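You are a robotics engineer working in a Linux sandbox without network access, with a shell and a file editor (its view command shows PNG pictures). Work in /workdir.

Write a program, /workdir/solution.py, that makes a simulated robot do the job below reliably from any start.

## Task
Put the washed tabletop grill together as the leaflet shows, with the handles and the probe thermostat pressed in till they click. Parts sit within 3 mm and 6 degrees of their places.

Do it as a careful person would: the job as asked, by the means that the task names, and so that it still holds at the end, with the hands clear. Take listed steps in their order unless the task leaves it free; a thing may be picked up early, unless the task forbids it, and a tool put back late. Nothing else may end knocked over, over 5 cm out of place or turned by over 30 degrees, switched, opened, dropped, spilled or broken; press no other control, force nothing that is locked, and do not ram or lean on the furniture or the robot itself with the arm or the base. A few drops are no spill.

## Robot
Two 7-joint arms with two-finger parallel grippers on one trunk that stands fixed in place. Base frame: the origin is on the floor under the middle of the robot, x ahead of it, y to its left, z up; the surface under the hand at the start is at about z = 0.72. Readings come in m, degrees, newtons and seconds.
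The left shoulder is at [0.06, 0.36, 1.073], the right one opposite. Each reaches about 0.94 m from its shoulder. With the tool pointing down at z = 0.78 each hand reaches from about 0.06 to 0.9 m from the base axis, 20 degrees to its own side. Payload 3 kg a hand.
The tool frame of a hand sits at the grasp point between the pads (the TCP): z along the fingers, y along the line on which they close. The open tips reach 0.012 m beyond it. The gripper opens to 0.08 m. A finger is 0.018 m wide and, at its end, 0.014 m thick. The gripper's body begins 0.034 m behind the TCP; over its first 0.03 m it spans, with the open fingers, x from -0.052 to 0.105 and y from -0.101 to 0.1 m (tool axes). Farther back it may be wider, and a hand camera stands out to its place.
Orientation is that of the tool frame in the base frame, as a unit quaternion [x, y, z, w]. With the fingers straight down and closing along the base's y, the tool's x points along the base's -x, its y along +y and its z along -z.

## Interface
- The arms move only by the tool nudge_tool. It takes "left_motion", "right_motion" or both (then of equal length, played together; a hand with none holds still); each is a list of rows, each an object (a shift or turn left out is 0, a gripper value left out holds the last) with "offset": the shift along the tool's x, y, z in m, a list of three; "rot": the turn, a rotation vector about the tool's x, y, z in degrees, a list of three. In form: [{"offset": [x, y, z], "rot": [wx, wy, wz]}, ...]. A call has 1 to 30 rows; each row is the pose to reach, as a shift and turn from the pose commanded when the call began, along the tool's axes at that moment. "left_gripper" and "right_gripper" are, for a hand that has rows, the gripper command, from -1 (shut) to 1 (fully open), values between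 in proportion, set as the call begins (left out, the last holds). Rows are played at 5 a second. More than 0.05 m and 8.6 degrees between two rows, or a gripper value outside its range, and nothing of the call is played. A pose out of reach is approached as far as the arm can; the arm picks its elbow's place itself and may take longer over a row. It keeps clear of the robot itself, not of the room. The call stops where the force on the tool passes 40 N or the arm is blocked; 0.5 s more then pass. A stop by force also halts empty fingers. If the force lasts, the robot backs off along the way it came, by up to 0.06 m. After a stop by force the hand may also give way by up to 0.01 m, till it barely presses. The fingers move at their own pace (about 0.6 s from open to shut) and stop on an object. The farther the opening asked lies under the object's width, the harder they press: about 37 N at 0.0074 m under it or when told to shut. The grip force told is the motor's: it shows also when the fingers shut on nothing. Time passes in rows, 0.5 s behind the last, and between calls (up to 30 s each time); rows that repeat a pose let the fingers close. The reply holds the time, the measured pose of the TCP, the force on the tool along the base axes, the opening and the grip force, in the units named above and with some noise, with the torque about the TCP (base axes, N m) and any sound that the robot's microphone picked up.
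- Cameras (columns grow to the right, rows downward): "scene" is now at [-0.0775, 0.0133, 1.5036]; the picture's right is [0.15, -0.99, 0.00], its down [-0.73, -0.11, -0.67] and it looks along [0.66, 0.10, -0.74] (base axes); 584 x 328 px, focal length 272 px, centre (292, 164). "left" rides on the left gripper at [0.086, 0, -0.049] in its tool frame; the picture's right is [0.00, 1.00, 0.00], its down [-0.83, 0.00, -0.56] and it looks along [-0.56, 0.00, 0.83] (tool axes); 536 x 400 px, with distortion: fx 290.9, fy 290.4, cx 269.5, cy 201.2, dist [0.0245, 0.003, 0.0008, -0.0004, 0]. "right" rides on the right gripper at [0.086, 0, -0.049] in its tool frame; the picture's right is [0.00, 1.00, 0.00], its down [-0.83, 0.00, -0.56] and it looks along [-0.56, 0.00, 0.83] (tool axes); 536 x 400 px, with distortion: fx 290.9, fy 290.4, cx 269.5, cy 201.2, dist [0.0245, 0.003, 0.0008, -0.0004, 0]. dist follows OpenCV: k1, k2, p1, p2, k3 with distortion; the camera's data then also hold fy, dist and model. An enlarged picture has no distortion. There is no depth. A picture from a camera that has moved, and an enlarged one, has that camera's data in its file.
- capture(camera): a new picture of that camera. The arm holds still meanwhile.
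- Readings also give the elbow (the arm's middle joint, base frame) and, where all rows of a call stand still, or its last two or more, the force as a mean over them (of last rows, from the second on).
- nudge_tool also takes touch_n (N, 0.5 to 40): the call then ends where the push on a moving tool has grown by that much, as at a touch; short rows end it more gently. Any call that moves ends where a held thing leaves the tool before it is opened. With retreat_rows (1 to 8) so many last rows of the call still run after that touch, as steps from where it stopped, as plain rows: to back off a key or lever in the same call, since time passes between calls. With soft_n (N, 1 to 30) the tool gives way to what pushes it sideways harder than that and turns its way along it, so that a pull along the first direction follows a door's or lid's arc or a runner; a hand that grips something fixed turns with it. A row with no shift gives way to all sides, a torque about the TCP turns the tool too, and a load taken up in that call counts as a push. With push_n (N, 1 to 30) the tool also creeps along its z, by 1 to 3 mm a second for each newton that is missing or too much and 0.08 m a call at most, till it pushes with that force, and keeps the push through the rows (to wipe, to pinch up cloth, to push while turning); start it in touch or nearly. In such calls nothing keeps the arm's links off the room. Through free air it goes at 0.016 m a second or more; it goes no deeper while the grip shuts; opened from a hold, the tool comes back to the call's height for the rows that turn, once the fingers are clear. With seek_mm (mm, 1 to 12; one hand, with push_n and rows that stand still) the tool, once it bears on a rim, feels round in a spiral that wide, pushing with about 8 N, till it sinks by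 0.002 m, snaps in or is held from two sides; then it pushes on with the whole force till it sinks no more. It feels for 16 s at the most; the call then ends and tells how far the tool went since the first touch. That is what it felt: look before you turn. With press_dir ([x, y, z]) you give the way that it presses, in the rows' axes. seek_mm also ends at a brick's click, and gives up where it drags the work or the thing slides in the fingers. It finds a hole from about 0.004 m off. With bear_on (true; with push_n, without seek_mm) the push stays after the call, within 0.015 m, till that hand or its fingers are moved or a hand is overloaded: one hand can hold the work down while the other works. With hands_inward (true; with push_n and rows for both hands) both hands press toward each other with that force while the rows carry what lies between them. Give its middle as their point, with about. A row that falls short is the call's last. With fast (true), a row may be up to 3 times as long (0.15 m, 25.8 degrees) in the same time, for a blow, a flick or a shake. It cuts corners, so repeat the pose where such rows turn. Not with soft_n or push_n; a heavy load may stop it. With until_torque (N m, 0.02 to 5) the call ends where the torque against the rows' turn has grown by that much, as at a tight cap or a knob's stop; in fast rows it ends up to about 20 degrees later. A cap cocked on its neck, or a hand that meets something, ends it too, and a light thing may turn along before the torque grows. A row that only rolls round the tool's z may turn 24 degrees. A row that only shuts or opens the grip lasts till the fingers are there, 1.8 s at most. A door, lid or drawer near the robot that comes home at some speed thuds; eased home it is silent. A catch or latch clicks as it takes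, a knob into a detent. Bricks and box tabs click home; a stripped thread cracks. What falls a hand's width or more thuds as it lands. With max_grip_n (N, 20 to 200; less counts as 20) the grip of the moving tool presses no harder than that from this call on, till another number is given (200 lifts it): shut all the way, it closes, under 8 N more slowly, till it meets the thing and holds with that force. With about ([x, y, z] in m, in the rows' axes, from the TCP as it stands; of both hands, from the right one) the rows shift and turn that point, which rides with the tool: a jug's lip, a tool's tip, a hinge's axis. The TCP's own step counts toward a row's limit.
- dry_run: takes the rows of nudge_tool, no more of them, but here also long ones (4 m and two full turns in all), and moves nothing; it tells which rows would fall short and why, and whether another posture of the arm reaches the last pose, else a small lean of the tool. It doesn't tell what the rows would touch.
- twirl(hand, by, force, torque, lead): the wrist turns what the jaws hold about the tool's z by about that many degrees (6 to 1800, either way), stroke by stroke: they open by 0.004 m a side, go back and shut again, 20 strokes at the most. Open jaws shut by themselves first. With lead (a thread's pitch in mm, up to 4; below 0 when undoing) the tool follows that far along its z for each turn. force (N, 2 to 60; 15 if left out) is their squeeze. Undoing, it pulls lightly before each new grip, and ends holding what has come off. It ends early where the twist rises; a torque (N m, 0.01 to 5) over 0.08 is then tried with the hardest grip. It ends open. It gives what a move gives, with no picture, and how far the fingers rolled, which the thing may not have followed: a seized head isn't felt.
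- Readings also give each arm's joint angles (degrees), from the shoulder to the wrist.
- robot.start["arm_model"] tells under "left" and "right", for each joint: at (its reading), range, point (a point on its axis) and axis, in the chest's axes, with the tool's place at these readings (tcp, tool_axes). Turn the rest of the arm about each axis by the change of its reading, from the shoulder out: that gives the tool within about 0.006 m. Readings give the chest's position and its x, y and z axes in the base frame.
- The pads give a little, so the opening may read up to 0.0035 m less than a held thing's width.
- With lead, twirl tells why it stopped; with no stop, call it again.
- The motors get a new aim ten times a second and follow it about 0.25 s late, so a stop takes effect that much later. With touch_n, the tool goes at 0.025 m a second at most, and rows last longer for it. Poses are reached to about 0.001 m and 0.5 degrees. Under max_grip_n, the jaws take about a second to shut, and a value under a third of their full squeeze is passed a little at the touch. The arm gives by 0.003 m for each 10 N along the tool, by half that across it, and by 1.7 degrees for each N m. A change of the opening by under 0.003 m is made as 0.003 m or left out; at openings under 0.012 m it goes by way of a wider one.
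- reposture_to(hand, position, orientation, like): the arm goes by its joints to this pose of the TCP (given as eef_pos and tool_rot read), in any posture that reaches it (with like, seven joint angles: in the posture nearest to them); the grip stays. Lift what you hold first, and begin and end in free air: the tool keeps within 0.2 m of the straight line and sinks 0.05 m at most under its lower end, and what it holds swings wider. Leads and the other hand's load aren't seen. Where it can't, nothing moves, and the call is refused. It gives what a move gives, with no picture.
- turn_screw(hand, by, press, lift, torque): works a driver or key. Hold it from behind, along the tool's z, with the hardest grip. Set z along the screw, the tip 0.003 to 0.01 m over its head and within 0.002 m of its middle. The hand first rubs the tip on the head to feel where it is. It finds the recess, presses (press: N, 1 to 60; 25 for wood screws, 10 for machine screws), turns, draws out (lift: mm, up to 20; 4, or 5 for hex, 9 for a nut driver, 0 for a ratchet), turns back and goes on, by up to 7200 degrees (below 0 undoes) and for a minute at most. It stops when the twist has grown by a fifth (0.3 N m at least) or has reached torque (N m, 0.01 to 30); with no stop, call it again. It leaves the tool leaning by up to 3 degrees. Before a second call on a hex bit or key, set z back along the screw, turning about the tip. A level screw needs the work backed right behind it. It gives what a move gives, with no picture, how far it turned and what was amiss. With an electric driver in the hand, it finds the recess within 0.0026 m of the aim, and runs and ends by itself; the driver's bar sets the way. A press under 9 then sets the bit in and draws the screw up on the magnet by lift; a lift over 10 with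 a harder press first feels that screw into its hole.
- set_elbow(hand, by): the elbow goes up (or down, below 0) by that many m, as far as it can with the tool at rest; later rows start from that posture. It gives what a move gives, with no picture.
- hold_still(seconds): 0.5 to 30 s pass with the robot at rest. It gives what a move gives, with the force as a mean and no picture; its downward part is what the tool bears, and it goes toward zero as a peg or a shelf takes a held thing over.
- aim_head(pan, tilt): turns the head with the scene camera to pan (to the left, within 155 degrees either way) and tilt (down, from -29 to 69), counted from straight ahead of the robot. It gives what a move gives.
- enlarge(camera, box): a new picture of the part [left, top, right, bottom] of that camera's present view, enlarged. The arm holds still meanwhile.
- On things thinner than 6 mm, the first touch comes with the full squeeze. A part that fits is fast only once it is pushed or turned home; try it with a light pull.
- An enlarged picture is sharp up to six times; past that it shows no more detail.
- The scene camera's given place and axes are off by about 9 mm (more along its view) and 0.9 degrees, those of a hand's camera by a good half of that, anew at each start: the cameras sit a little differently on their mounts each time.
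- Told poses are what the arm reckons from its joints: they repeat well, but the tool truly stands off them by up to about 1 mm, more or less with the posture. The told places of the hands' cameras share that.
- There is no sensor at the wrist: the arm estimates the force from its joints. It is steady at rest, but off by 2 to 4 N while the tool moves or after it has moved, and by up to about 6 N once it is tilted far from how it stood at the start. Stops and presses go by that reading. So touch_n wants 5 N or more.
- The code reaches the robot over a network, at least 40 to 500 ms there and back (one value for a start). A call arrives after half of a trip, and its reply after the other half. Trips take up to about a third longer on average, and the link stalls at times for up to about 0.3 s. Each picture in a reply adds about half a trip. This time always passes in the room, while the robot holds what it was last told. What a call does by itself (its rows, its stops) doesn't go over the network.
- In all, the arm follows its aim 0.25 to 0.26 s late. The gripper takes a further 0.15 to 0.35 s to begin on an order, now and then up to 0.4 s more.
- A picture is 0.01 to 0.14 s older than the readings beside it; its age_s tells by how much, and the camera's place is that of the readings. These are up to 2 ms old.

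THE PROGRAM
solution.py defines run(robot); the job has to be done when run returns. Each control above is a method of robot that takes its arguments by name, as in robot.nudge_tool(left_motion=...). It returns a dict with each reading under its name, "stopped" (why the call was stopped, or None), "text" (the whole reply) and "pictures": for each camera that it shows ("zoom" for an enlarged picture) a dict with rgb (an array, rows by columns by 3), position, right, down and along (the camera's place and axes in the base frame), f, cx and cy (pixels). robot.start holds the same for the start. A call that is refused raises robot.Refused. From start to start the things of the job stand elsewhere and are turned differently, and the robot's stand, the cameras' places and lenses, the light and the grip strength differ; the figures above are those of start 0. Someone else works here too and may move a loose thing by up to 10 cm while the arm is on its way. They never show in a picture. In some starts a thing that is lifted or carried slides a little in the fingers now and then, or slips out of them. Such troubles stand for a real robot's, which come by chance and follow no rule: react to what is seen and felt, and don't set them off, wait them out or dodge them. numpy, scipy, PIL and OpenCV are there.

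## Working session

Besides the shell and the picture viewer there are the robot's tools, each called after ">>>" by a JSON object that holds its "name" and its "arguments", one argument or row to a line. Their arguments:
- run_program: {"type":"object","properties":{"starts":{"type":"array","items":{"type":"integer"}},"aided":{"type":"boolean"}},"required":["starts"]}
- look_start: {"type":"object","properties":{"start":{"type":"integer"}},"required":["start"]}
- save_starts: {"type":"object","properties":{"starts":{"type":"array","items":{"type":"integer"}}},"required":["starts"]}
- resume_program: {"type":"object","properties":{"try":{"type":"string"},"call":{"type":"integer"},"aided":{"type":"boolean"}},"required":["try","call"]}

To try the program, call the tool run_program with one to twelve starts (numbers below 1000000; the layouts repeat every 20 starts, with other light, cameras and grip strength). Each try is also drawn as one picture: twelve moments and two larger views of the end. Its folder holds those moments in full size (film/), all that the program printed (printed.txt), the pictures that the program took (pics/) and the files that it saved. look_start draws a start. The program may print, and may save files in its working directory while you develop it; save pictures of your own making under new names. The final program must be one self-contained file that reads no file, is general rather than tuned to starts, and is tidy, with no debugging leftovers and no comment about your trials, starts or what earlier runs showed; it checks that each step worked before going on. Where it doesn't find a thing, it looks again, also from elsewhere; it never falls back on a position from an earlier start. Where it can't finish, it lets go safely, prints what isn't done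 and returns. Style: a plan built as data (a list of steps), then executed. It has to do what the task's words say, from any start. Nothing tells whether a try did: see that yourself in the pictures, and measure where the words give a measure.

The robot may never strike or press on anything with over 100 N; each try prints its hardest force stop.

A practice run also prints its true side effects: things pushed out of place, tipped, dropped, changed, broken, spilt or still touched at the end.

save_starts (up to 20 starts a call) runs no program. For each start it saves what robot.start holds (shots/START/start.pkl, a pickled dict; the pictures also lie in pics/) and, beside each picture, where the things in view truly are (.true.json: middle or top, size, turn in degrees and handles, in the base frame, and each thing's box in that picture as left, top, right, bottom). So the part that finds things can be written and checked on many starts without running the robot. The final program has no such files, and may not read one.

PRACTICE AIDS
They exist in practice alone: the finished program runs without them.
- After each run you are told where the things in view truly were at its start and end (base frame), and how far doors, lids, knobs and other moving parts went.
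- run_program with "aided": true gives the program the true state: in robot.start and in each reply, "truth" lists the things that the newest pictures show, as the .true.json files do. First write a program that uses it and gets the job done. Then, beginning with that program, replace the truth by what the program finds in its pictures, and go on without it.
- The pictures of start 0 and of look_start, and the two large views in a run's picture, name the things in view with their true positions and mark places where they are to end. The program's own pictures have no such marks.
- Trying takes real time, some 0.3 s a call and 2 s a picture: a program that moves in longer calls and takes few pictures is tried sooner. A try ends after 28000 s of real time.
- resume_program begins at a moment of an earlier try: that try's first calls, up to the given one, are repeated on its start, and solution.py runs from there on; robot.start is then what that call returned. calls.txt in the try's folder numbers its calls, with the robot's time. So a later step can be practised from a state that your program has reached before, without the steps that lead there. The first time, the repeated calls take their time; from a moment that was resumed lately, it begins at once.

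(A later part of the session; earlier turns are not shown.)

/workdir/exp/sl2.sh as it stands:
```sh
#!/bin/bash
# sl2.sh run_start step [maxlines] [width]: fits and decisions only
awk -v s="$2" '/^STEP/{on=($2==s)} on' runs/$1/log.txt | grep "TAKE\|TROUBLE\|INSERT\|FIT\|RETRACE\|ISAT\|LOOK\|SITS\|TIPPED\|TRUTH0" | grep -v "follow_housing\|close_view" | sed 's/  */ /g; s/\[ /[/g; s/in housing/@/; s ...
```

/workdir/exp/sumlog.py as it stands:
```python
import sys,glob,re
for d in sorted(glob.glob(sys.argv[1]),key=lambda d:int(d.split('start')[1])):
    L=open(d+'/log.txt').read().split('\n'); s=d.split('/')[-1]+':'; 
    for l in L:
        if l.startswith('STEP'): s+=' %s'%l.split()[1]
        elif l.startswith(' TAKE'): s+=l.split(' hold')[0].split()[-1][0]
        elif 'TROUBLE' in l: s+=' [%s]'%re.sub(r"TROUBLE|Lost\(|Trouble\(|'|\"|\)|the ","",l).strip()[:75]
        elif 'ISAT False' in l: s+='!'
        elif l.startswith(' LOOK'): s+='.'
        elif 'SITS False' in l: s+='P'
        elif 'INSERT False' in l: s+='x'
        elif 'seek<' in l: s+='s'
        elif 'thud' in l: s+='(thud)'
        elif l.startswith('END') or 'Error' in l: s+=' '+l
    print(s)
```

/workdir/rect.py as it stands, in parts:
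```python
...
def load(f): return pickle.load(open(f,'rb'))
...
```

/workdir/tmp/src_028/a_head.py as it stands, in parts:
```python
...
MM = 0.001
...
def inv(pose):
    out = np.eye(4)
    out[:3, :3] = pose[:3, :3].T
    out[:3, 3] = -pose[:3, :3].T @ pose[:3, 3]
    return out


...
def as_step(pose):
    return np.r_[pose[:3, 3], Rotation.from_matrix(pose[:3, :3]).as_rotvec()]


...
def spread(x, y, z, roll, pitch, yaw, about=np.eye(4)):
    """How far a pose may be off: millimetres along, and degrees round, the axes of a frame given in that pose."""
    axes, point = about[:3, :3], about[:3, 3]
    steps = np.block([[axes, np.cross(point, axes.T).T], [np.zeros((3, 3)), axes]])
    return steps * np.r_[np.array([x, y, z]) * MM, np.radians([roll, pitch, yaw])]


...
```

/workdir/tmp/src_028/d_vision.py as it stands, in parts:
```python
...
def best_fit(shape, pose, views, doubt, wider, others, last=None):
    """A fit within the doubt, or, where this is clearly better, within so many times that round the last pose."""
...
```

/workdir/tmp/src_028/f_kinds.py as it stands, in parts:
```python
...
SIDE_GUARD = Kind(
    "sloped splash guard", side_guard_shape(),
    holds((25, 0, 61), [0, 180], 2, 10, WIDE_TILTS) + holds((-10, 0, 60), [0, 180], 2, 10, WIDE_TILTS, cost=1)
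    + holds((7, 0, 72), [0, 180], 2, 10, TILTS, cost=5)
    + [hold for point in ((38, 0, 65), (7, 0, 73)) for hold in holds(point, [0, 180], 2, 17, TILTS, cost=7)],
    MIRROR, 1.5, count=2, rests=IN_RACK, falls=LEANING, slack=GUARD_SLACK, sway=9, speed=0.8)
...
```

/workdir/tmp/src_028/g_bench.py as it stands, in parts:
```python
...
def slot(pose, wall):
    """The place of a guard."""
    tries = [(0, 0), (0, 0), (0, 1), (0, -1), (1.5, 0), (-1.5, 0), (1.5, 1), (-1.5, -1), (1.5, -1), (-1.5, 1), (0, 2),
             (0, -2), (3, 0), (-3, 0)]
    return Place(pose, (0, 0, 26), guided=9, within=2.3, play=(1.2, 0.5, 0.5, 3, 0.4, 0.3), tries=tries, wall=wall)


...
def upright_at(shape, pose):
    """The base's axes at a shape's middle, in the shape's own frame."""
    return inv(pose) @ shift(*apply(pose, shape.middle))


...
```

>>> {"name": "resume_program", "arguments": {
  "try": "runs/028_start145",
  "call": 288
}}

```text
start 145: the program ran to its end; ended at 1090 s after 211 calls; force stops 0; side effects: none; picture: runs/029_start145/film.png
truly, at the start (base frame, m): grill housing middle [0.515, 0.065, 0.751], turned -90.0 degrees; cooking plate middle [0.435, 0.406, 0.739], turned -86.0 degrees; heat reflector middle [0.649, 0.468, 0.735], turned -86.0 degrees; insulator middle [0.483, -0.137, 0.739], turned 88.0 degrees; insulator middle [0.512, -0.194, 0.739], turned -172.0 degrees; insulator middle [0.5, -0.236, 0.739], turned -90.0 degrees; insulator middle [0.5, -0.279, 0.739], turned -90.0 degrees; heating element middle [0.68, -0.376, 0.734], turned 92.0 degrees; grease chute middle [0.513, -0.323, 0.739], turned 85.0 degrees; grease cup middle [0.406, -0.282, 0.739], turned -130.0 degrees; bun warmer middle [0.47, -0.439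, 0.733], turned 18.0 degrees; long splash guard middle [0.698, 0.068, 0.759], turned -89.0 degrees; sloped splash guard middle [0.673, 0.067, 0.759], turned -89.0 degrees; sloped splash guard middle [0.648, 0.066, 0.759], turned -89.0 degrees; carrying handle middle [0.555, -0.182, 0.751], turned 0.0 degrees; carrying handle middle [0.555, -0.292, 0.751], turned 0.0 degrees
truly, at the end (base frame, m): grill housing middle [0.516, 0.065, 0.751], turned -90.0 degrees; cooking plate middle [0.516, 0.066, 0.79], turned -90.0 degrees; heat reflector middle [0.517, 0.065, 0.767], turned -90.0 degrees; grease chute middle [0.426, 0.064, 0.771], turned 90.0 degrees; grease cup middle [0.443, 0.065, 0.743], turned -90.0 degrees; bun warmer middle [0.558, 0.067, 0.826], turned 90.0 degrees; long splash guard middle [0.606, 0.065, 0.799], turned -90.0 degrees; sloped splash guard middle [0.519, 0.193, 0.799], turned 0.0 degrees; sloped splash guard middle [0.521, -0.062, 0.799], turned 0.0 degrees; carrying handle middle [0.515, 0.218, 0.782], turned 90.0 degrees; carrying handle middle [0.517, -0.088, 0.782], turned -90.0 degrees; probe thermostat middle [0.4, -0.024, 0.748], turned -90.0 degrees; plate drying board middle [0.518, 0.412, 0.723], turned -86.0 degrees; fittings drying board middle [0.515, -0.27, 0.729], turned -90.0 degrees
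```

```bash
cd /workdir && python3 exp/sumlog.py 'runs/029_*' | cut -c1-300; exp/sl2.sh 029_start145 10 40 150 | grep -v "_take_"
```

```text
029_start145: 10r 11r 12l.. 13r 14l 15r.... END t 1090 real 559 calls 499
 TAKE sloped splash guard right hold 5 slack -2 at [163.2 2. 4.5 3.9 -3.8 -88.4] to [5. 129. 44. 0. 0. 0.]
 f132_grip_guard 0.88/228 0.98/97 0.79/127 [0.5 0.1 0.2 0. 0. -0.3] @ [7.9 138.4 101. 0.3 -0. -20.4]
 f135_grip_guard 0.88/213 0.99/97 0.79/116 [0.4 -0. -0.2 0. -0. -0. ] @ [5.1 129.8 91.1 0.4 0.2 -0.4]
 f138_grip_guard 0.88/211 0.97/99 0.77/112 [0.4 0. -0.1 0. -0. -0. ] @ [4.2 129.4 69.6 0.3 0.1 0.1]
 INSERT True off [1. -2.2 1. ] clicked False
 f141_seat_guard 0.88/359 0.96/180 0.75/179 [-1.2 -0.1 0.1 1.6 -0.2 -0. ] @ [3.8 128.9 44.1 1.6 -0.2 -0. ]
 ISAT True [-1.2 -0.1 0.1 1.6 -0.2 -0. ]
 ISAT True [-1.2 -0.1 0.1 1.6 -0.2 -0. ]
```

```bash
cd /workdir && ls runs/028_start145 | head -8; ls runs/028_start145 | grep "f14[23]\|f17[67]"; sed -n 1,40p exp/tune.py | cut -c1-170; sed -n 150,190p src/d_vision.py
```

```text
calls.txt
f001_calibrate_?.jpg
f001_calibrate_?.pkl
f002_calibrate_?.jpg
f002_calibrate_?.pkl
f003_get_bearings_housing.pkl
f004_follow_housing_housing.pkl
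f005_take_chute.jpg
f142_measure_seat_guard.jpg
f142_measure_seat_guard.pkl
f143_measure_seat_guard.jpg
f143_measure_seat_guard.pkl
f176_measure_seat_guard.jpg
f176_measure_seat_guard.pkl
f177_measure_seat_guard.jpg
f177_measure_seat_guard.pkl
from exp.refit import *
import re
def good_fits(word,runs='runs/012_start*',least=.66,kinds=('examine','take','line_up','verify'),skip=('start19',)):
    out=[]
    for d in sorted(glob.glob(runs)):
        if any(s in d for s in skip): continue
        last={}
        for l in open(d+'/log.txt'):
            m=re.match(r'  FIT (f\d+_(\w+)_%s) ([\d.]+)'%word,l)
            if m and m[2] in kinds and float(m[3])>least:
                k=int(m[1][1:4])
                if last.get('k')==k-1 and last['w']==m[2] and m[2]!='examine': continue
                last=dict(k=k,w=m[2]); out.append(d+'/'+m[1]+'.pkl')
    return out
class Tagged(Shape):
    def add(s,points,*a,**k):
        Shape.add(s,points,*a,**k); s.ids=getattr(s,'ids',[]); s.names=getattr(s,'names',[])
        s.ids+= [len(s.names)]*len(points); s.names.append('%s..%s r%g'%(np.round(points[0]).astype(int).tolist(),np.round(points[-1]).astype(int).tolist(),k.get('radius'
def tagged(build,**par):
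    g=build.__globals__; old=g['Shape']; g['Shape']=Tagged
    try: s=build(**par)
    finally: g['Shape']=old
    t=Shape(); t.__dict__.update(s.__dict__); t.edges=s.edges.copy(); t.edges[:,17]=s.ids
    return s,t
def stats(build,D,worst=.75,**par):
    s,t=tagged(build,**par); H=np.zeros((len(s.names),3)); sc=[]
    for d in D:
        f=fit(s,d['found'],d['views'],d['doubt']*.6,d['others']); sc.append(f.score)
        for v in d['views']:
            e=Edges(v,t,f.pose,2.5,d['others'])
            if not e.count: continue
            o,c=e.nearest(1.); np.add.at(H,e.marks.astype(int),np.c_[np.ones(e.count),c*np.exp(-(o/1.3)**4),c])
    print('score mean %.3f min %.2f n %d'%(np.mean(sc),min(sc),len(sc)))
    for n,h in zip(s.names,H):
        if h[0]>H[:,0].sum()*.004 and h[1]/h[0]<worst: print('  %-44s share %.3f hit %.2f clear %.2f'%(n,h[0]/H[:,0].sum(),h[1]/h[0],h[2]/h[0]))
def tune(build,par,D,free=None,widths=(2.5,2,1.5,1.2,1,1)):
    par=dict(par); free=free or list(par); poses=[d['found'].copy() for d in D]; nf=len(free)
    for w in widths:
        sh=build(**par); pert=[build(**{**par,k:par[k]+1e-3}) for k in free]; A=np.eye(nf)/4; b=np.zeros(nf); back=[]
        for d,pose in zip(D,poses):
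    return pose @ as_pose(doubt @ best[0])


def fit(shape, pose, views, doubt, others=()):
    """Fits a shape's edges to the views, beginning at a pose that may be off by the doubt."""
    start, trust = pose, np.linalg.inv(doubt @ doubt.T)
    pose = coarse_fit(shape, pose, views, doubt, others)
    for width in (3.0, 2.0, 1.5, 1.2, 1.0, 1.0):
        matrix, vector = trust.copy(), -trust @ as_step(inv(start) @ pose)
        hits, marks, least = [], [], []
        for view in views:
            edges = Edges(view, shape, pose, 2 * width + 0.5, others)
            offsets, weights = edges.weigh(width)
            weights *= min(1, 100 / max(edges.count, 1))
            matrix += edges.by_pose.T @ (edges.by_pose * weights[:, None])
            vector += edges.by_pose.T @ (weights * offsets)
            hits.append(edges.nearest(width)[1] * np.exp(-(offsets / 1.3) ** 4))
            marks.append(edges.marks > 0)
            met, all_ = (edges.normals.T @ (edges.normals * np.c_[share]) for share in (hits[-1], [1]))
            least.append(eigh(met, all_ + 3 * np.eye(2), eigvals_only=True)[0])
        pose = pose @ as_pose(np.linalg.solve(matrix, vector))
    showing, hits, marks = sum(len(each) > 25 for each in hits), np.concatenate(hits), np.concatenate(marks)
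    weights = 1 + marks * 0.3 * len(hits) / max(marks.sum(), 8)
    return Fit(pose, hits @ weights / max(weights.sum(), 30), len(hits), showing, np.mean(least), hits @ marks)


def slide(shape, found, views, others):
    """The fit itself, or for a long thing a clearly better one farther along it, in which its marked ends show."""
    fits = [fit(shape, found.pose @ mm(y=y), views, spread(0.5, 4, 0.5, 0.3, 0.3, 0.3), others) for y in shape.slides]
    best = max((other for other in fits if other.marked > 15), default=found)
    return best if best.score > max(found.score + 0.1, 0.6) else found


def best_fit(shape, pose, views, doubt, wider, others, last=None):
    """A fit within the doubt, or, where this is clearly better, within so many times that round the last pose."""
    near = fit(shape, pose, views, doubt, others)
    if near.score > 0.85:
        return near
    far = fit(shape, pose if last is None else last, views, doubt * wider, others)
    return slide(shape, far if far.score > near.score + 0.07 else near, views, others)
```

```bash
cd /workdir && cat > tmp/g145.py <<'E'
from exp.refit import *
import pickle
for n in ('142','176'):
    d=load('runs/028_start145/f%s_measure_seat_guard.pkl'%n) if 'load' in globals() else pickle.load(open('runs/028_start145/f%s_measure_seat_guard.pkl'%n,'rb'))
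    sh=SIDE_GUARD.shape
    p=d['found']
    f=best_fit(sh,p,d['views'],spread(2.5,2.5,3,3,3,3,upright_at(sh,p)),2.5,d['others'])
    s=as_step(inv(p)@f.pose); print(n,round(f.score,2),np.round(s[:3]/MM,1),np.round(np.degrees(s[3:]),1))
E
cat exp/refit.py | head -20 | cut -c1-160; ./py tmp/g145.py
```

```text
from dev import *
import dev
KINDS=[v for v in list(vars(dev).values()) if isinstance(v,Kind)]
def rel(A,B): s=as_step(inv(A)@B); return np.r_[s[:3]*1000,np.degrees(s[3:])].round(1)
def shp(n): return HOUSING if n=='housing' else next(k.shape for k in KINDS if k.name==n)
def unpack(p):
    v=View(p); v.tool=p.get('tool'); v.blockers=[]
    for planes,frame,pose in p['blockers']:
        b=Shape(); b.planes,b.frame=planes,frame; v.blockers.append((b,pose))
    return v
def loadfit(f):
    d=pickle.load(open(f,'rb')); d['shape']=shp(d['shape']); d['views']=[unpack(p) for p in d['views']]; d['others']=[(shp(n),p) for n,p in d['others'] if n!='?
if __name__=='__main__':
    fs=sorted(glob.glob(sys.argv[1])); R={}
    for f in fs:
        d=loadfit(f); s=f.split('_')[-1][:5]
        for fin,ne,k in eval(sys.argv[2]):
            Edges.FINEST=fin*MM; dev.NEFF=ne
            r=fit(d['shape'],d['pose'],d['views'],d['doubt']*k,d['others']); m=rel(d['pose'],r.pose)
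            s+=' | %.2f %s'%(r.score,' '.join('%4.1f'%x for x in m)); R.setdefault((fin,ne,k),[]).append(np.r_[r.score,abs(m)])Traceback (most recent call last):
  File "/workdir/tmp/g145.py", line 7, in <module>
    f=best_fit(sh,p,d['views'],spread(2.5,2.5,3,3,3,3,upright_at(sh,p)),2.5,d['others'])
  File "/workdir/src/d_vision.py", line 185, in best_fit
    near = fit(shape, pose, views, doubt, others)
  File "/workdir/src/d_vision.py", line 156, in fit
    pose = coarse_fit(shape, pose, views, doubt, others)
  File "/workdir/src/d_vision.py", line 131, in coarse_fit
    probes = [Edges(view, shape, pose, 0, others) for view in views]
              ~~~~~^^^^^^^^^^^^^^^^^^^^^^^^^^^^^^
  File "/workdir/src/d_vision.py", line 62, in __init__
    to_camera = inv(view.pose) @ pose
                    ^^^^^^^^^
AttributeError: 'dict' object has no attribute 'pose'
```

```bash
cd /workdir && sed -i "s/d=load(.*/d=loadfit('runs\/028_start145\/f%s_measure_seat_guard.pkl'%n)/" tmp/g145.py && ./py tmp/g145.py
```

```text
142 0.86 [-8.  -0.1  9.4] [1.7 7.6 0.5]
176 0.74 [-3.  -0.9  7.1] [1.  4.  0.7]
```

```bash
cd /workdir && sed -i 's/guided=9, within=2.3, play=(1.2, 0.5, 0.5, 3, 0.4, 0.3)/guided=4, within=2.3, play=(1.2, 0.5, 0.5, 3, 0.4, 0.3)/' src/g_bench.py && grep -n "guided=4," src/g_bench.py | cut -c1-80 && ./mk && cp -r src tmp/src_030
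```

```text
27:    return Place(pose, (0, 0, 26), guided=4, within=2.3, play=(1.2, 0.5, 0.5,
```

>>> {"name": "run_program", "arguments": {
  "starts": [152,153,154,155,156,157,158,159,160,161,162,163]
}}

```text
start 152: the program ran to its end; ended at 973 s after 567 calls; force stops 0; side effects: none; picture: runs/030_start152/film.png
truly, at the start (base frame, m): grill housing middle [0.615, 0.115, 0.751], turned -90.0 degrees; cooking plate middle [0.531, 0.475, 0.739], turned -94.0 degrees; heat reflector middle [0.71, 0.463, 0.735], turned -94.0 degrees; insulator middle [0.592, -0.123, 0.739], turned -90.0 degrees; insulator middle [0.573, -0.07, 0.728], turned 177.0 degrees; insulator middle [0.481, -0.045, 0.733], turned -165.0 degrees; insulator middle [0.625, -0.161, 0.739], turned -11.0 degrees; heating element middle [0.754, -0.187, 0.737], turned -86.0 degrees; grease chute middle [0.625, -0.289, 0.739], turned -86.0 degrees; grease cup middle [0.526, -0.242, 0.739], turned -86.0 degrees; bun warmer middle [0.644, -0.341, 0.736], turned 4.0 degrees; long splash guard middle [0.808, 0.133, 0.759], turned -95.0 degrees; sloped splash guard middle [0.783, 0.136, 0.759], turned -95.0 degrees; sloped splash guard middle [0.758, 0.138, 0.759], turned -95.0 degrees; carrying handle middle [0.67, -0.139, 0.751], turned 4.0 degrees; carrying handle middle [0.677, -0.249, 0.751], turned 4.0 degrees
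truly, at the end (base frame, m): grill housing middle [0.615, 0.115, 0.751], turned -90.0 degrees; cooking plate middle [0.615, 0.114, 0.79], turned -90.0 degrees; heat reflector middle [0.615, 0.114, 0.767], turned -90.0 degrees; insulator middle [0.67, 0.02, 0.773], turned -94.0 degrees; insulator middle [0.56, 0.019, 0.773], turned -113.0 degrees; insulator middle [0.559, 0.21, 0.773], turned -36.0 degrees; heating element middle [0.615, 0.115, 0.771], turned -90.0 degrees; grease chute middle [0.525, 0.115, 0.771], turned -90.0 degrees; grease cup middle [0.542, 0.114, 0.743], turned -90.0 degrees; bun warmer middle [0.658, 0.116, 0.826], turned 90.0 degrees; long splash guard middle [0.705, 0.114, 0.799], turned -90.0 degrees; sloped splash guard middle [0.619, 0.242, 0.799], turned 0.0 degrees; sloped splash guard middle [0.619, -0.013, 0.799], turned 0.0 degrees; carrying handle middle [0.614, 0.268, 0.782], turned -90.0 degrees; carrying handle middle [0.615, -0.038, 0.782], turned -90.0 degrees; probe thermostat middle [0.498, 0.027, 0.748], turned -90.0 degrees

start 153: the program ran to its end; ended at 1077 s after 540 calls; force stops 0; side effects: none; picture: runs/030_start153/film.png
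truly, at the start (base frame, m): grill housing middle [0.515, 0.215, 0.751], turned -90.0 degrees; cooking plate middle [0.39, 0.621, 0.738], turned 84.0 degrees; heat reflector middle [0.626, 0.54, 0.735], turned -79.0 degrees; insulator middle [0.457, -0.206, 0.739], turned -45.0 degrees; insulator middle [0.515, -0.014, 0.739], turned -145.0 degrees; insulator middle [0.415, -0.196, 0.739], turned 72.0 degrees; insulator middle [0.606, -0.197, 0.739], turned 167.0 degrees; heating element middle [0.636, -0.086, 0.737], turned -90.0 degrees; grease chute middle [0.527, -0.223, 0.739], turned -58.0 degrees; grease cup middle [0.404, -0.125, 0.739], turned -90.0 degrees; bun warmer middle [0.492, -0.323, 0.73], turned -166.0 degrees; long splash guard middle [0.71, 0.233, 0.759], turned -89.0 degrees; sloped splash guard middle [0.685, 0.232, 0.759], turned -89.0 degrees; sloped splash guard middle [0.66, 0.232, 0.759], turned -89.0 degrees; carrying handle middle [0.555, -0.032, 0.751], turned 0.0 degrees; carrying handle middle [0.555, -0.142, 0.751], turned 0.0 degrees
truly, at the end (base frame, m): grill housing middle [0.515, 0.215, 0.751], turned -90.0 degrees; cooking plate middle [0.515, 0.214, 0.79], turned -90.0 degrees; heat reflector middle [0.516, 0.214, 0.767], turned -90.0 degrees; insulator middle [0.57, 0.31, 0.773], turned 144.0 degrees; insulator middle [0.46, 0.12, 0.773], turned -123.0 degrees; heating element middle [0.515, 0.215, 0.771], turned -90.0 degrees; grease chute middle [0.426, 0.216, 0.771], turned 90.0 degrees; grease cup middle [0.442, 0.216, 0.743], turned -90.0 degrees; bun warmer middle [0.558, 0.217, 0.826], turned -90.0 degrees; long splash guard middle [0.606, 0.215, 0.799], turned 90.0 degrees; sloped splash guard middle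 [0.52, 0.342, 0.799], turned 0.0 degrees; sloped splash guard middle [0.521, 0.087, 0.799], turned 0.0 degrees; carrying handle middle [0.515, 0.368, 0.782], turned 90.0 degrees; carrying handle middle [0.515, 0.062, 0.782], turned -90.0 degrees; probe thermostat middle [0.398, 0.127, 0.748], turned -90.0 degrees; plate drying board middle [0.508, 0.54, 0.723], turned -92.0 degrees

start 154: the program ran to its end; ended at 1099 s after 556 calls; force stops 0; side effects: none; picture: runs/030_start154/film.png
truly, at the start (base frame, m): grill housing middle [0.665, 0.115, 0.751], turned -90.0 degrees; cooking plate middle [0.618, 0.492, 0.739], turned -90.0 degrees; heat reflector middle [0.797, 0.492, 0.735], turned -90.0 degrees; insulator middle [0.591, -0.071, 0.733], turned -86.0 degrees; insulator middle [0.65, -0.143, 0.739], turned -90.0 degrees; insulator middle [0.609, -0.308, 0.739], turned -169.0 degrees; insulator middle [0.724, -0.313, 0.739], turned -69.0 degrees; heating element middle [0.786, -0.186, 0.737], turned -90.0 degrees; grease chute middle [0.54, -0.307, 0.739], turned -136.0 degrees; grease cup middle [0.554, -0.225, 0.739], turned -90.0 degrees; bun warmer middle [0.671, -0.379, 0.733], turned -176.0 degrees; long splash guard middle [0.863, 0.122, 0.759], turned -90.0 degrees; sloped splash guard middle [0.838, 0.122, 0.759], turned -90.0 degrees; sloped splash guard middle [0.813, 0.122, 0.759], turned -90.0 degrees; carrying handle middle [0.705, -0.132, 0.751], turned 0.0 degrees; carrying handle middle [0.705, -0.242, 0.751], turned 0.0 degrees
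truly, at the end (base frame, m): grill housing middle [0.665, 0.115, 0.751], turned -90.0 degrees; cooking plate middle [0.665, 0.116, 0.79], turned -90.0 degrees; heat reflector middle [0.666, 0.116, 0.767], turned -90.0 degrees; insulator middle [0.72, 0.21, 0.773], turned 38.0 degrees; heating element middle [0.665, 0.114, 0.771], turned -90.0 degrees; grease chute middle [0.576, 0.115, 0.771], turned -89.0 degrees; grease cup middle [0.592, 0.115, 0.743], turned -90.0 degrees; bun warmer middle [0.709, 0.114, 0.826], turned 90.0 degrees; long splash guard middle [0.756, 0.116, 0.799], turned -90.0 degrees; sloped splash guard middle [0.671, 0.242, 0.799], turned 0.0 degrees; sloped splash guard middle [0.67, -0.013, 0.799], turned 0.0 degrees; carrying handle middle [0.665, 0.268, 0.782], turned -90.0 degrees; carrying handle middle [0.665, -0.038, 0.782], turned -90.0 degrees; probe thermostat middle [0.548, 0.027, 0.748], turned -90.0 degrees; plate drying board middle [0.701, 0.492, 0.723], turned -90.0 degrees

start 155: the program ran to its end; ended at 1022 s after 587 calls; force stops 0; side effects: none; picture: runs/030_start155/film.png
truly, at the start (base frame, m): grill housing middle [0.665, 0.265, 0.751], turned -90.0 degrees; cooking plate middle [0.611, 0.642, 0.739], turned -95.0 degrees; heat reflector middle [0.789, 0.628, 0.735], turned -95.0 degrees; insulator middle [0.627, 0.051, 0.739], turned 140.0 degrees; insulator middle [0.636, -0.038, 0.739], turned 98.0 degrees; insulator middle [0.67, -0.039, 0.739], turned -100.0 degrees; insulator middle [0.657, -0.079, 0.739], turned -86.0 degrees; heating element middle [0.84, -0.138, 0.734], turned 94.0 degrees; grease chute middle [0.66, -0.128, 0.739], turned -86.0 degrees; grease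 cup middle [0.561, -0.082, 0.739], turned -86.0 degrees; bun warmer middle [0.653, -0.243, 0.733], turned -151.0 degrees; long splash guard middle [0.853, 0.307, 0.759], turned -88.0 degrees; sloped splash guard middle [0.828, 0.306, 0.759], turned -88.0 degrees; sloped splash guard middle [0.803, 0.305, 0.759], turned -88.0 degrees; carrying handle middle [0.705, 0.022, 0.751], turned 4.0 degrees; carrying handle middle [0.713, -0.088, 0.751], turned 4.0 degrees
truly, at the end (base frame, m): grill housing middle [0.665, 0.265, 0.751], turned -90.0 degrees; cooking plate middle [0.664, 0.265, 0.79], turned -90.0 degrees; heat reflector middle [0.665, 0.266, 0.767], turned -90.0 degrees; insulator middle [0.61, 0.17, 0.773], turned -5.0 degrees; insulator middle [0.72, 0.36, 0.773], turned -167.0 degrees; insulator middle [0.719, 0.17, 0.773], turned 152.0 degrees; heating element middle [0.665, 0.264, 0.771], turned -90.0 degrees; grease chute middle [0.576, 0.266, 0.771], turned -91.0 degrees; grease cup middle [0.592, 0.265, 0.743], turned -90.0 degrees; bun warmer middle [0.707, 0.265, 0.826], turned -90.0 degrees; long splash guard middle [0.756, 0.266, 0.799], turned -90.0 degrees; sloped splash guard middle [0.669, 0.392, 0.799], turned 0.0 degrees; sloped splash guard middle [0.67, 0.137, 0.799], turned 0.0 degrees; carrying handle middle [0.665, 0.418, 0.782], turned 90.0 degrees; carrying handle middle [0.665, 0.112, 0.782], turned -90.0 degrees; probe thermostat middle [0.548, 0.177, 0.748], turned -90.0 degrees

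start 156: the program ran to its end; ended at 1287 s after 642 calls; force stops 0; side effects: none; picture: runs/030_start156/film.png
truly, at the start (base frame, m): grill housing middle [0.665, 0.165, 0.751], turned -90.0 degrees; cooking plate middle [0.582, 0.527, 0.739], turned -83.0 degrees; heat reflector middle [0.76, 0.55, 0.735], turned -83.0 degrees; insulator middle [0.669, -0.025, 0.733], turned -168.0 degrees; insulator middle [0.637, -0.108, 0.739], turned 44.0 degrees; insulator middle [0.648, -0.143, 0.739], turned -91.0 degrees; insulator middle [0.647, -0.186, 0.739], turned -91.0 degrees; heating element middle [0.784, -0.144, 0.737], turned -91.0 degrees; grease chute middle [0.647, -0.235, 0.739], turned -91.0 degrees; grease cup middle [0.538, -0.181, 0.739], turned 54.0 degrees; bun warmer middle [0.594, -0.317, 0.733], turned -179.0 degrees; long splash guard middle [0.861, 0.158, 0.759], turned -88.0 degrees; sloped splash guard middle [0.836, 0.158, 0.759], turned -88.0 degrees; sloped splash guard middle [0.811, 0.157, 0.759], turned -88.0 degrees; carrying handle middle [0.704, -0.09, 0.751], turned -1.0 degrees; carrying handle middle [0.702, -0.2, 0.751], turned -1.0 degrees
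truly, at the end (base frame, m): grill housing middle [0.665, 0.165, 0.751], turned -90.0 degrees; cooking plate middle [0.665, 0.164, 0.79], turned -90.0 degrees; heat reflector middle [0.664, 0.165, 0.767], turned -90.0 degrees; insulator middle [0.72, 0.259, 0.773], turned -52.0 degrees; insulator middle [0.72, 0.069, 0.773], turned -95.0 degrees; insulator middle [0.609, 0.26, 0.773], turned 78.0 degrees; heating element middle [0.666, 0.164, 0.771], turned -89.0 degrees; grease chute middle [0.576, 0.165, 0.771], turned -89.0 degrees; grease cup middle [0.592, 0.165, 0.743], turned -90.0 degrees; bun warmer middle [0.709, 0.166, 0.826], turned 90.0 degrees; long splash guard middle [0.756, 0.164, 0.799], turned -90.0 degrees; sloped splash guard middle [0.669, 0.292, 0.799], turned 0.0 degrees; sloped splash guard middle [0.67, 0.037, 0.799], turned 0.0 degrees; carrying handle middle [0.665, 0.318, 0.782], turned -90.0 degrees; carrying handle middle [0.665, 0.012, 0.782], turned 90.0 degrees; probe thermostat middle [0.548, 0.077, 0.748], turned -90.0 degrees

start 157: the program ran to its end; ended at 959 s after 514 calls; force stops 0; side effects: none; picture: runs/030_start157/film.png
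truly, at the start (base frame, m): grill housing middle [0.515, 0.215, 0.751], turned -90.0 degrees; cooking plate middle [0.417, 0.545, 0.739], turned -84.0 degrees; heat reflector middle [0.595, 0.564, 0.735], turned -84.0 degrees; insulator middle [0.498, -0.028, 0.739], turned 67.0 degrees; insulator middle [0.417, 0.025, 0.733], turned -120.0 degrees; insulator middle [0.506, -0.099, 0.739], turned -90.0 degrees; insulator middle [0.506, -0.142, 0.739], turned -90.0 degrees; heating element middle [0.684, -0.146, 0.737], turned -100.0 degrees; grease chute middle [0.506, -0.191, 0.739], turned -90.0 degrees; grease cup middle [0.407, -0.15, 0.739], turned -173.0 degrees; bun warmer middle [0.463, -0.298, 0.73], turned -21.0 degrees; long splash guard middle [0.714, 0.167, 0.759], turned -94.0 degrees; sloped splash guard middle [0.689, 0.169, 0.759], turned -94.0 degrees; sloped splash guard middle [0.664, 0.17, 0.759], turned -94.0 degrees; carrying handle middle [0.56, -0.044, 0.751], turned 0.0 degrees; carrying handle middle [0.561, -0.154, 0.751], turned 0.0 degrees
truly, at the end (base frame, m): grill housing middle [0.515, 0.215, 0.751], turned -90.0 degrees; cooking plate middle [0.515, 0.216, 0.79], turned -89.0 degrees; heat reflector middle [0.515, 0.216, 0.767], turned -90.0 degrees; insulator middle [0.459, 0.31, 0.773], turned -22.0 degrees; heating element middle [0.515, 0.214, 0.771], turned -90.0 degrees; grease chute middle [0.427, 0.216, 0.771], turned -90.0 degrees; grease cup middle [0.442, 0.216, 0.743], turned -90.0 degrees; bun warmer middle [0.558, 0.218, 0.826], turned 90.0 degrees; long splash guard middle [0.605, 0.215, 0.799], turned -90.0 degrees; sloped splash guard middle [0.52, 0.343, 0.799], turned 0.0 degrees; sloped splash guard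 middle [0.519, 0.088, 0.799], turned 0.0 degrees; carrying handle middle [0.515, 0.062, 0.782], turned -90.0 degrees; carrying handle middle [0.515, 0.368, 0.782], turned 90.0 degrees; probe thermostat middle [0.398, 0.127, 0.748], turned -90.0 degrees; plate drying board middle [0.5, 0.554, 0.723], turned -84.0 degrees

start 158: the program ran to its end; ended at 1009 s after 538 calls; force stops 0; side effects: none; picture: runs/030_start158/film.png
truly, at the start (base frame, m): grill housing middle [0.565, 0.065, 0.751], turned -90.0 degrees; cooking plate middle [0.511, 0.422, 0.739], turned -86.0 degrees; heat reflector middle [0.689, 0.434, 0.735], turned -86.0 degrees; insulator middle [0.435, -0.108, 0.733], turned -154.0 degrees; insulator middle [0.55, -0.193, 0.739], turned -90.0 degrees; insulator middle [0.55, -0.236, 0.739], turned -90.0 degrees; insulator middle [0.557, -0.177, 0.739], turned 101.0 degrees; heating element middle [0.703, -0.248, 0.737], turned -98.0 degrees; grease chute middle [0.55, -0.328, 0.739], turned -90.0 degrees; grease cup middle [0.455, -0.275, 0.739], turned -90.0 degrees; bun warmer middle [0.565, -0.382, 0.736], turned 0.0 degrees; long splash guard middle [0.747, 0.023, 0.759], turned -93.0 degrees; sloped splash guard middle [0.722, 0.024, 0.759], turned -93.0 degrees; sloped splash guard middle [0.697, 0.025, 0.759], turned -93.0 degrees; carrying handle middle [0.605, -0.182, 0.751], turned 0.0 degrees; carrying handle middle [0.605, -0.292, 0.751], turned 0.0 degrees
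truly, at the end (base frame, m): grill housing middle [0.565, 0.065, 0.751], turned -90.0 degrees; cooking plate middle [0.564, 0.065, 0.79], turned -91.0 degrees; heat reflector middle [0.565, 0.065, 0.767], turned -90.0 degrees; insulator middle [0.619, 0.16, 0.773], turned 36.0 degrees; insulator middle [0.51, 0.16, 0.773], turned -55.0 degrees; insulator middle [0.619, -0.03, 0.773], turned -128.0 degrees; insulator middle [0.51, -0.03, 0.773], turned 113.0 degrees; heating element middle [0.566, 0.064, 0.771], turned -90.0 degrees; grease chute middle [0.476, 0.066, 0.771], turned -91.0 degrees; grease cup middle [0.492, 0.066, 0.743], turned -90.0 degrees; bun warmer middle [0.609, 0.066, 0.826], turned 90.0 degrees; long splash guard middle [0.656, 0.065, 0.799], turned -90.0 degrees; sloped splash guard middle [0.57, 0.193, 0.799], turned 0.0 degrees; sloped splash guard middle [0.571, -0.062, 0.799], turned 0.0 degrees; carrying handle middle [0.565, 0.218, 0.782], turned -90.0 degrees; carrying handle middle [0.565, -0.088, 0.782], turned -90.0 degrees

start 159: the program ran to its end; ended at 995 s after 551 calls; force stops 0; side effects: none; picture: runs/030_start159/film.png
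truly, at the start (base frame, m): grill housing middle [0.665, 0.065, 0.751], turned -90.0 degrees; cooking plate middle [0.581, 0.407, 0.739], turned -83.0 degrees; heat reflector middle [0.758, 0.43, 0.735], turned -83.0 degrees; insulator middle [0.661, -0.151, 0.739], turned -85.0 degrees; insulator middle [0.664, -0.194, 0.739], turned -85.0 degrees; insulator middle [0.604, -0.362, 0.739], turned -36.0 degrees; insulator middle [0.671, -0.28, 0.739], turned -85.0 degrees; heating element middle [0.803, -0.225, 0.737], turned -85.0 degrees; grease chute middle [0.676, -0.328, 0.739], turned -85.0 degrees; grease cup middle [0.575, -0.269, 0.739], turned 13.0 degrees; bun warmer middle [0.739, -0.417, 0.73], turned -170.0 degrees; long splash guard middle [0.866, 0.082, 0.759], turned -89.0 degrees; sloped splash guard middle [0.841, 0.082, 0.759], turned -89.0 degrees; sloped splash guard middle [0.816, 0.081, 0.759], turned -89.0 degrees; carrying handle middle [0.718, -0.178, 0.751], turned 5.0 degrees; carrying handle middle [0.727, -0.288, 0.751], turned 5.0 degrees
truly, at the end (base frame, m): grill housing middle [0.665, 0.065, 0.751], turned -90.0 degrees; cooking plate middle [0.664, 0.065, 0.79], turned -90.0 degrees; heat reflector middle [0.664, 0.064, 0.767], turned -90.0 degrees; insulator middle [0.61, 0.159, 0.773], turned -47.0 degrees; insulator middle [0.719, 0.16, 0.773], turned 2.0 degrees; heating element middle [0.666, 0.065, 0.771], turned -90.0 degrees; grease chute middle [0.577, 0.066, 0.771], turned -90.0 degrees; grease cup middle [0.592, 0.065, 0.743], turned -90.0 degrees; bun warmer middle [0.709, 0.066, 0.826], turned -90.0 degrees; long splash guard middle [0.756, 0.065, 0.799], turned -90.0 degrees; sloped splash guard middle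 [0.669, 0.192, 0.799], turned 0.0 degrees; sloped splash guard middle [0.672, -0.063, 0.799], turned 0.0 degrees; carrying handle middle [0.665, 0.218, 0.782], turned -89.0 degrees; carrying handle middle [0.665, -0.088, 0.782], turned -90.0 degrees; probe thermostat middle [0.548, -0.023, 0.748], turned -90.0 degrees; plate drying board middle [0.663, 0.418, 0.723], turned -83.0 degrees

start 160: the program ran to its end; ended at 912 s after 536 calls; force stops 0; side effects: none; picture: runs/030_start160/film.png
truly, at the start (base frame, m): grill housing middle [0.615, 0.265, 0.751], turned -90.0 degrees; cooking plate middle [0.516, 0.624, 0.739], turned -91.0 degrees; heat reflector middle [0.695, 0.62, 0.735], turned -91.0 degrees; insulator middle [0.482, 0.105, 0.733], turned -153.0 degrees; insulator middle [0.6, 0.007, 0.739], turned -90.0 degrees; insulator middle [0.6, -0.036, 0.739], turned -90.0 degrees; insulator middle [0.6, -0.079, 0.739], turned -90.0 degrees; heating element middle [0.736, -0.036, 0.737], turned -90.0 degrees; grease chute middle [0.6, -0.128, 0.739], turned -90.0 degrees; grease cup middle [0.504, -0.075, 0.739], turned -90.0 degrees; bun warmer middle [0.685, -0.242, 0.733], turned 174.0 degrees; long splash guard middle [0.802, 0.269, 0.759], turned -96.0 degrees; sloped splash guard middle [0.777, 0.272, 0.759], turned -96.0 degrees; sloped splash guard middle [0.752, 0.274, 0.759], turned -96.0 degrees; carrying handle middle [0.655, 0.018, 0.751], turned 0.0 degrees; carrying handle middle [0.655, -0.092, 0.751], turned 0.0 degrees
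truly, at the end (base frame, m): grill housing middle [0.613, 0.264, 0.751], turned -90.0 degrees; cooking plate middle [0.613, 0.264, 0.79], turned -90.0 degrees; heat reflector middle [0.613, 0.264, 0.767], turned -91.0 degrees; insulator middle [0.668, 0.169, 0.773], turned 171.0 degrees; insulator middle [0.558, 0.169, 0.773], turned 155.0 degrees; heating element middle [0.614, 0.264, 0.771], turned -91.0 degrees; grease chute middle [0.525, 0.264, 0.771], turned -87.0 degrees; grease cup middle [0.54, 0.265, 0.743], turned -90.0 degrees; bun warmer middle [0.657, 0.264, 0.826], turned -90.0 degrees; long splash guard middle [0.704, 0.264, 0.799], turned -90.0 degrees; sloped splash guard middle [0.617, 0.393, 0.799], turned 0.0 degrees; sloped splash guard middle [0.619, 0.137, 0.799], turned 0.0 degrees; carrying handle middle [0.613, 0.417, 0.782], turned 90.0 degrees; carrying handle middle [0.613, 0.111, 0.782], turned 90.0 degrees; probe thermostat middle [0.496, 0.176, 0.748], turned -90.0 degrees; plate drying board middle [0.599, 0.622, 0.723], turned -91.0 degrees

start 161: the program ran to its end; ended at 881 s after 519 calls; force stops 0; side effects: none; picture: runs/030_start161/film.png
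truly, at the start (base frame, m): grill housing middle [0.615, 0.165, 0.751], turned -90.0 degrees; cooking plate middle [0.528, 0.498, 0.739], turned -85.0 degrees; heat reflector middle [0.706, 0.515, 0.735], turned -85.0 degrees; insulator middle [0.634, -0.043, 0.739], turned 171.0 degrees; insulator middle [0.614, -0.094, 0.739], turned -85.0 degrees; insulator middle [0.628, -0.151, 0.739], turned -52.0 degrees; insulator middle [0.621, -0.179, 0.739], turned -85.0 degrees; heating element middle [0.753, -0.125, 0.737], turned -85.0 degrees; grease chute middle [0.625, -0.228, 0.739], turned -85.0 degrees; grease cup middle [0.547, -0.171, 0.739], turned -172.0 degrees; bun warmer middle [0.645, -0.281, 0.736], turned 5.0 degrees; long splash guard middle [0.792, 0.138, 0.759], turned -91.0 degrees; sloped splash guard middle [0.767, 0.138, 0.759], turned -91.0 degrees; sloped splash guard middle [0.742, 0.139, 0.759], turned -91.0 degrees; carrying handle middle [0.668, -0.078, 0.751], turned 5.0 degrees; carrying handle middle [0.677, -0.188, 0.751], turned 5.0 degrees
truly, at the end (base frame, m): grill housing middle [0.616, 0.165, 0.751], turned -90.0 degrees; cooking plate middle [0.615, 0.165, 0.79], turned -90.0 degrees; heat reflector middle [0.614, 0.166, 0.767], turned -90.0 degrees; insulator middle [0.561, 0.26, 0.773], turned 25.0 degrees; heating element middle [0.617, 0.164, 0.771], turned -90.0 degrees; grease chute middle [0.526, 0.165, 0.771], turned -88.0 degrees; grease cup middle [0.543, 0.165, 0.743], turned -90.0 degrees; bun warmer middle [0.659, 0.165, 0.826], turned -90.0 degrees; long splash guard middle [0.707, 0.165, 0.799], turned -90.0 degrees; sloped splash guard middle [0.622, 0.037, 0.799], turned 0.0 degrees; sloped splash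 guard middle [0.621, 0.292, 0.799], turned 0.0 degrees; carrying handle middle [0.616, 0.318, 0.782], turned 90.0 degrees; carrying handle middle [0.616, 0.012, 0.782], turned -90.0 degrees; probe thermostat middle [0.499, 0.077, 0.748], turned -90.0 degrees; plate drying board middle [0.611, 0.506, 0.723], turned -85.0 degrees

start 162: the program ran to its end; ended at 1036 s after 587 calls; force stops 0; side effects: none; picture: runs/030_start162/film.png
truly, at the start (base frame, m): grill housing middle [0.665, 0.265, 0.751], turned -90.0 degrees; cooking plate middle [0.589, 0.616, 0.739], turned -84.0 degrees; heat reflector middle [0.767, 0.634, 0.735], turned -84.0 degrees; insulator middle [0.65, 0.05, 0.739], turned -90.0 degrees; insulator middle [0.65, 0.007, 0.739], turned -90.0 degrees; insulator middle [0.594, 0.088, 0.728], turned 3.0 degrees; insulator middle [0.65, -0.079, 0.739], turned -90.0 degrees; heating element middle [0.813, -0.053, 0.737], turned 74.0 degrees; grease chute middle [0.65, -0.128, 0.739], turned -90.0 degrees; grease cup middle [0.555, -0.075, 0.739], turned -90.0 degrees; bun warmer middle [0.68, -0.228, 0.733], turned 173.0 degrees; long splash guard middle [0.855, 0.24, 0.759], turned -96.0 degrees; sloped splash guard middle [0.83, 0.243, 0.759], turned -96.0 degrees; sloped splash guard middle [0.805, 0.245, 0.759], turned -96.0 degrees; carrying handle middle [0.705, 0.018, 0.751], turned 0.0 degrees; carrying handle middle [0.705, -0.092, 0.751], turned 0.0 degrees
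truly, at the end (base frame, m): grill housing middle [0.665, 0.265, 0.751], turned -90.0 degrees; cooking plate middle [0.664, 0.263, 0.79], turned -90.0 degrees; heat reflector middle [0.664, 0.265, 0.767], turned -90.0 degrees; insulator middle [0.719, 0.359, 0.773], turned 15.0 degrees; insulator middle [0.611, 0.36, 0.773], turned 101.0 degrees; insulator middle [0.61, 0.17, 0.773], turned 7.0 degrees; heating element middle [0.665, 0.263, 0.771], turned -90.0 degrees; grease chute middle [0.576, 0.265, 0.771], turned -92.0 degrees; grease cup middle [0.592, 0.266, 0.743], turned -90.0 degrees; bun warmer middle [0.708, 0.264, 0.826], turned 90.0 degrees; long splash guard middle [0.756, 0.264, 0.799], turned -90.0 degrees; sloped splash guard middle [0.67, 0.392, 0.799], turned 0.0 degrees; sloped splash guard middle [0.669, 0.137, 0.799], turned 0.0 degrees; carrying handle middle [0.665, 0.418, 0.782], turned 90.0 degrees; carrying handle middle [0.664, 0.112, 0.782], turned -90.0 degrees; probe thermostat middle [0.548, 0.177, 0.748], turned -90.0 degrees

start 163: the program ran to its end; ended at 958 s after 533 calls; force stops 0; side effects: none; picture: runs/030_start163/film.png
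truly, at the start (base frame, m): grill housing middle [0.615, 0.115, 0.751], turned -90.0 degrees; cooking plate middle [0.519, 0.454, 0.739], turned -84.0 degrees; heat reflector middle [0.705, 0.498, 0.735], turned 84.0 degrees; insulator middle [0.695, -0.191, 0.739], turned -42.0 degrees; insulator middle [0.553, -0.222, 0.739], turned -91.0 degrees; insulator middle [0.614, -0.104, 0.739], turned 158.0 degrees; insulator middle [0.6, -0.229, 0.739], turned -90.0 degrees; heating element middle [0.791, -0.18, 0.734], turned -96.0 degrees; grease chute middle [0.6, -0.278, 0.739], turned -90.0 degrees; grease cup middle [0.481, -0.237, 0.739], turned -5.0 degrees; bun warmer middle [0.587, -0.401, 0.733], turned -19.0 degrees; long splash guard middle [0.807, 0.081, 0.759], turned -94.0 degrees; sloped splash guard middle [0.782, 0.083, 0.759], turned -94.0 degrees; sloped splash guard middle [0.757, 0.084, 0.759], turned -94.0 degrees; carrying handle middle [0.655, -0.132, 0.751], turned 0.0 degrees; carrying handle middle [0.655, -0.242, 0.751], turned 0.0 degrees
truly, at the end (base frame, m): grill housing middle [0.616, 0.114, 0.751], turned -89.0 degrees; cooking plate middle [0.616, 0.114, 0.79], turned -90.0 degrees; heat reflector middle [0.616, 0.115, 0.767], turned -89.0 degrees; insulator middle [0.56, 0.209, 0.773], turned 180.0 degrees; insulator middle [0.67, 0.21, 0.773], turned -145.0 degrees; heating element middle [0.617, 0.114, 0.771], turned -90.0 degrees; grease chute middle [0.527, 0.114, 0.771], turned -89.0 degrees; grease cup middle [0.543, 0.114, 0.743], turned -89.0 degrees; bun warmer middle [0.658, 0.115, 0.826], turned -90.0 degrees; long splash guard middle [0.708, 0.115, 0.799], turned -89.0 degrees; sloped splash guard middle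 [0.62, 0.243, 0.799], turned 1.0 degrees; sloped splash guard middle [0.621, -0.013, 0.799], turned 1.0 degrees; carrying handle middle [0.615, 0.267, 0.782], turned 91.0 degrees; carrying handle middle [0.618, -0.039, 0.782], turned -90.0 degrees; probe thermostat middle [0.5, 0.025, 0.748], turned -89.0 degrees; plate drying board middle [0.602, 0.462, 0.723], turned -84.0 degrees
```

```bash
cd /workdir; python3 exp/sumlog.py 'runs/030_*' | cut -c1-260; ls runs/030_start157 | grep -v "^f[0-9]\|^state"; ls runs/030_start157/film | tail -5; grep "warmer\|LOOK\|SITS\|seat_guard" runs/030_start157/log.txt | tail -18 | sed 's/  */ /g' | cut -c1-170
```

```text
030_start152: 0r 1l 2l 3r 4r 5rrr 6r 7l [cooking plate slipped out of fingers call 266]l 8l 9r 10l 11l 12l.. 13r 14lx 15l.... END t 972 real 1660 calls 567
030_start153: 0r 1l 2l 3l 4l 5r 6r 7l 8l 9r 10l 11l 12l [long splash guard is not where it was call 352]l.. 13r 14r 15l!!r.... END t 1076 real 1740 calls 540
030_start154: 0r [grease chute is not where it was call 49]r 1l 2l 3r 4l 5r 6r 7l 8l [carrying handle cannot be made out in fingers call 268]l 9r 10l 11l 12l.. 13r 14l 15l!.... END t 1099 real 1728 calls 556
030_start155: 0l 1l 2l 3l 4l 5l 6rl! 7l 8l 9r! 10l 11l 12l.. 13r!!l(thud) [bun warmer slipped out of fingers call 464]l 14r 15r.... END t 1022 real 1716 calls 587
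030_start156: 0r 1l 2l 3l 4l 5r 6r [heating element slipped out of fingers call 212]r 7l 8l 9r [carrying handle slipped out of fingers call 310]rrr 10l 11l 12l!!l.. 13r 14r 15r.... END t 1287 real 1936 calls 642
030_start157: 0r 1l 2l 3r 4l 5r 6r 7l 8l 9r! 10l 11lx 12l.. 13l 14r 15r.... END t 959 real 1539 calls 514
030_start158: 0r 1l 2l 3r 4r 5r 6r 7l 8r 9r 10l 11r 12l!!r.. 13r 14l 15l.... END t 1008 real 1684 calls 538
030_start159: 0r 1l 2l 3r 4r 5r 6r 7l 8rl 9r 10l 11l 12l.. 13r 14l 15r.... END t 995 real 1683 calls 551
030_start160: 0l 1ls 2l 3l 4l 5r 6r 7l 8l 9r 10l 11l!!l 12lx.. 13l 14r 15r.... END t 911 real 1557 calls 536
030_start161: 0r 1l 2l 3r 4l 5r 6r 7l 8l 9r 10l 11l 12lx.. 13r 14r 15r.... END t 881 real 1469 calls 519
030_start162: 0l 1l 2l 3l 4l 5rrl 6rrs 7l!!l 8l 9r 10l 11l 12l.. 13l 14r 15r.... END t 1035 real 1759 calls 587
030_start163: 0r 1l 2l 3r 4r 5r 6r 7l 8l 9r 10l 11l 12l.. 13r 14l [probe thermostat is not where it was call 436]l 15r.... END t 958 real 1576 calls 533
calls.txt
film
film.png
log.txt
pics
printed.txt
solution.py
v01.pkl
v02.pkl
v03.pkl
v04.pkl
v05.pkl
v06.pkl
v07.pkl
v08.pkl
07_441s.png
08_550s.png
09_683s.png
10_936s.png
11_959s.png
 TAKE bun warmer left hold 0 slack 0 at [ -54.2 -512.7 0.5 0.2 -0.6 69.4] to [43. 0. 96. 0. 0. 0.]
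 FIT f198_take_warmer 0.76/311 moved [-0.4 0.5 -0.6 0.1 0.1 0. ] in housing [ -54.5 -512.9 -0.1 0.2 -0.4 69.5]
 FIT f199_take_warmer 0.77/311 moved [-0.4 1.6 -0.7 0. 0.1 0. ] in housing [ -55.6 -512.5 -0.2 0.1 -0.5 69.5]
 FIT f202_measure_grip_warmer 0.88/503 0.97/111 0.86/390 moved [-0.1 -0.7 -0.5 0.2 0.2 -0.1] in housing [ 43.2 1.5 145.1 0.2 -0.6 -179.9]
 FIT f205_measure_grip_warmer 0.89/521 0.98/111 0.87/410 moved [-0.1 -0.6 -0.6 0.2 0. -0. ] in housing [ 42.4 -0.9 124. -0.2 0.2 -179.8]
 FIT f208_measure_seat_warmer 0.90/800 0.93/307 0.90/493 moved [ 0.1 -1.3 0.4 0. 0.3 0.1] in housing [ 42.9 1.3 96.4 0.5 -0. -179.9]
 LOOK sloped splash guard left seat 10 call 495
 FIT f238_measure_seat_guard 0.93/240 0.95/126 0.91/116 moved [ 0.8 -0. 0.1 1. 0.1 -0.1] in housing [ 5.8 129. 44.1 1. 0.1 -0.1]
 SITS True
 LOOK sloped splash guard right seat 11 call 501
 FIT f241_measure_seat_guard 0.95/184 0.95/122 0.97/62 moved [-0.6 -0.1 -0.1 -4. -0.1 0. ] in housing [ 4.4 -129.1 43.9 -4. -0.1 0. ]
 SITS True
 LOOK long splash guard left seat 12 call 505
 FIT f244_measure_seat_guard 0.92/351 0.96/178 0.87/173 moved [-0.4 -0. 0. -1.6 0. -0.1] in housing [ 89. 0.4 44. -1.2 1.2 -90.1]
 SITS True
 LOOK bun warmer left seat 13 call 509
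 FIT f247_measure_seat_warmer 0.91/786 0.94/311 0.91/475 moved [-0. -0.9 -0.1 -0.1 0.1 -0. ] in housing [ 42.9 2.3 96.3 0.6 0.1 -179.9]
 SITS True
```

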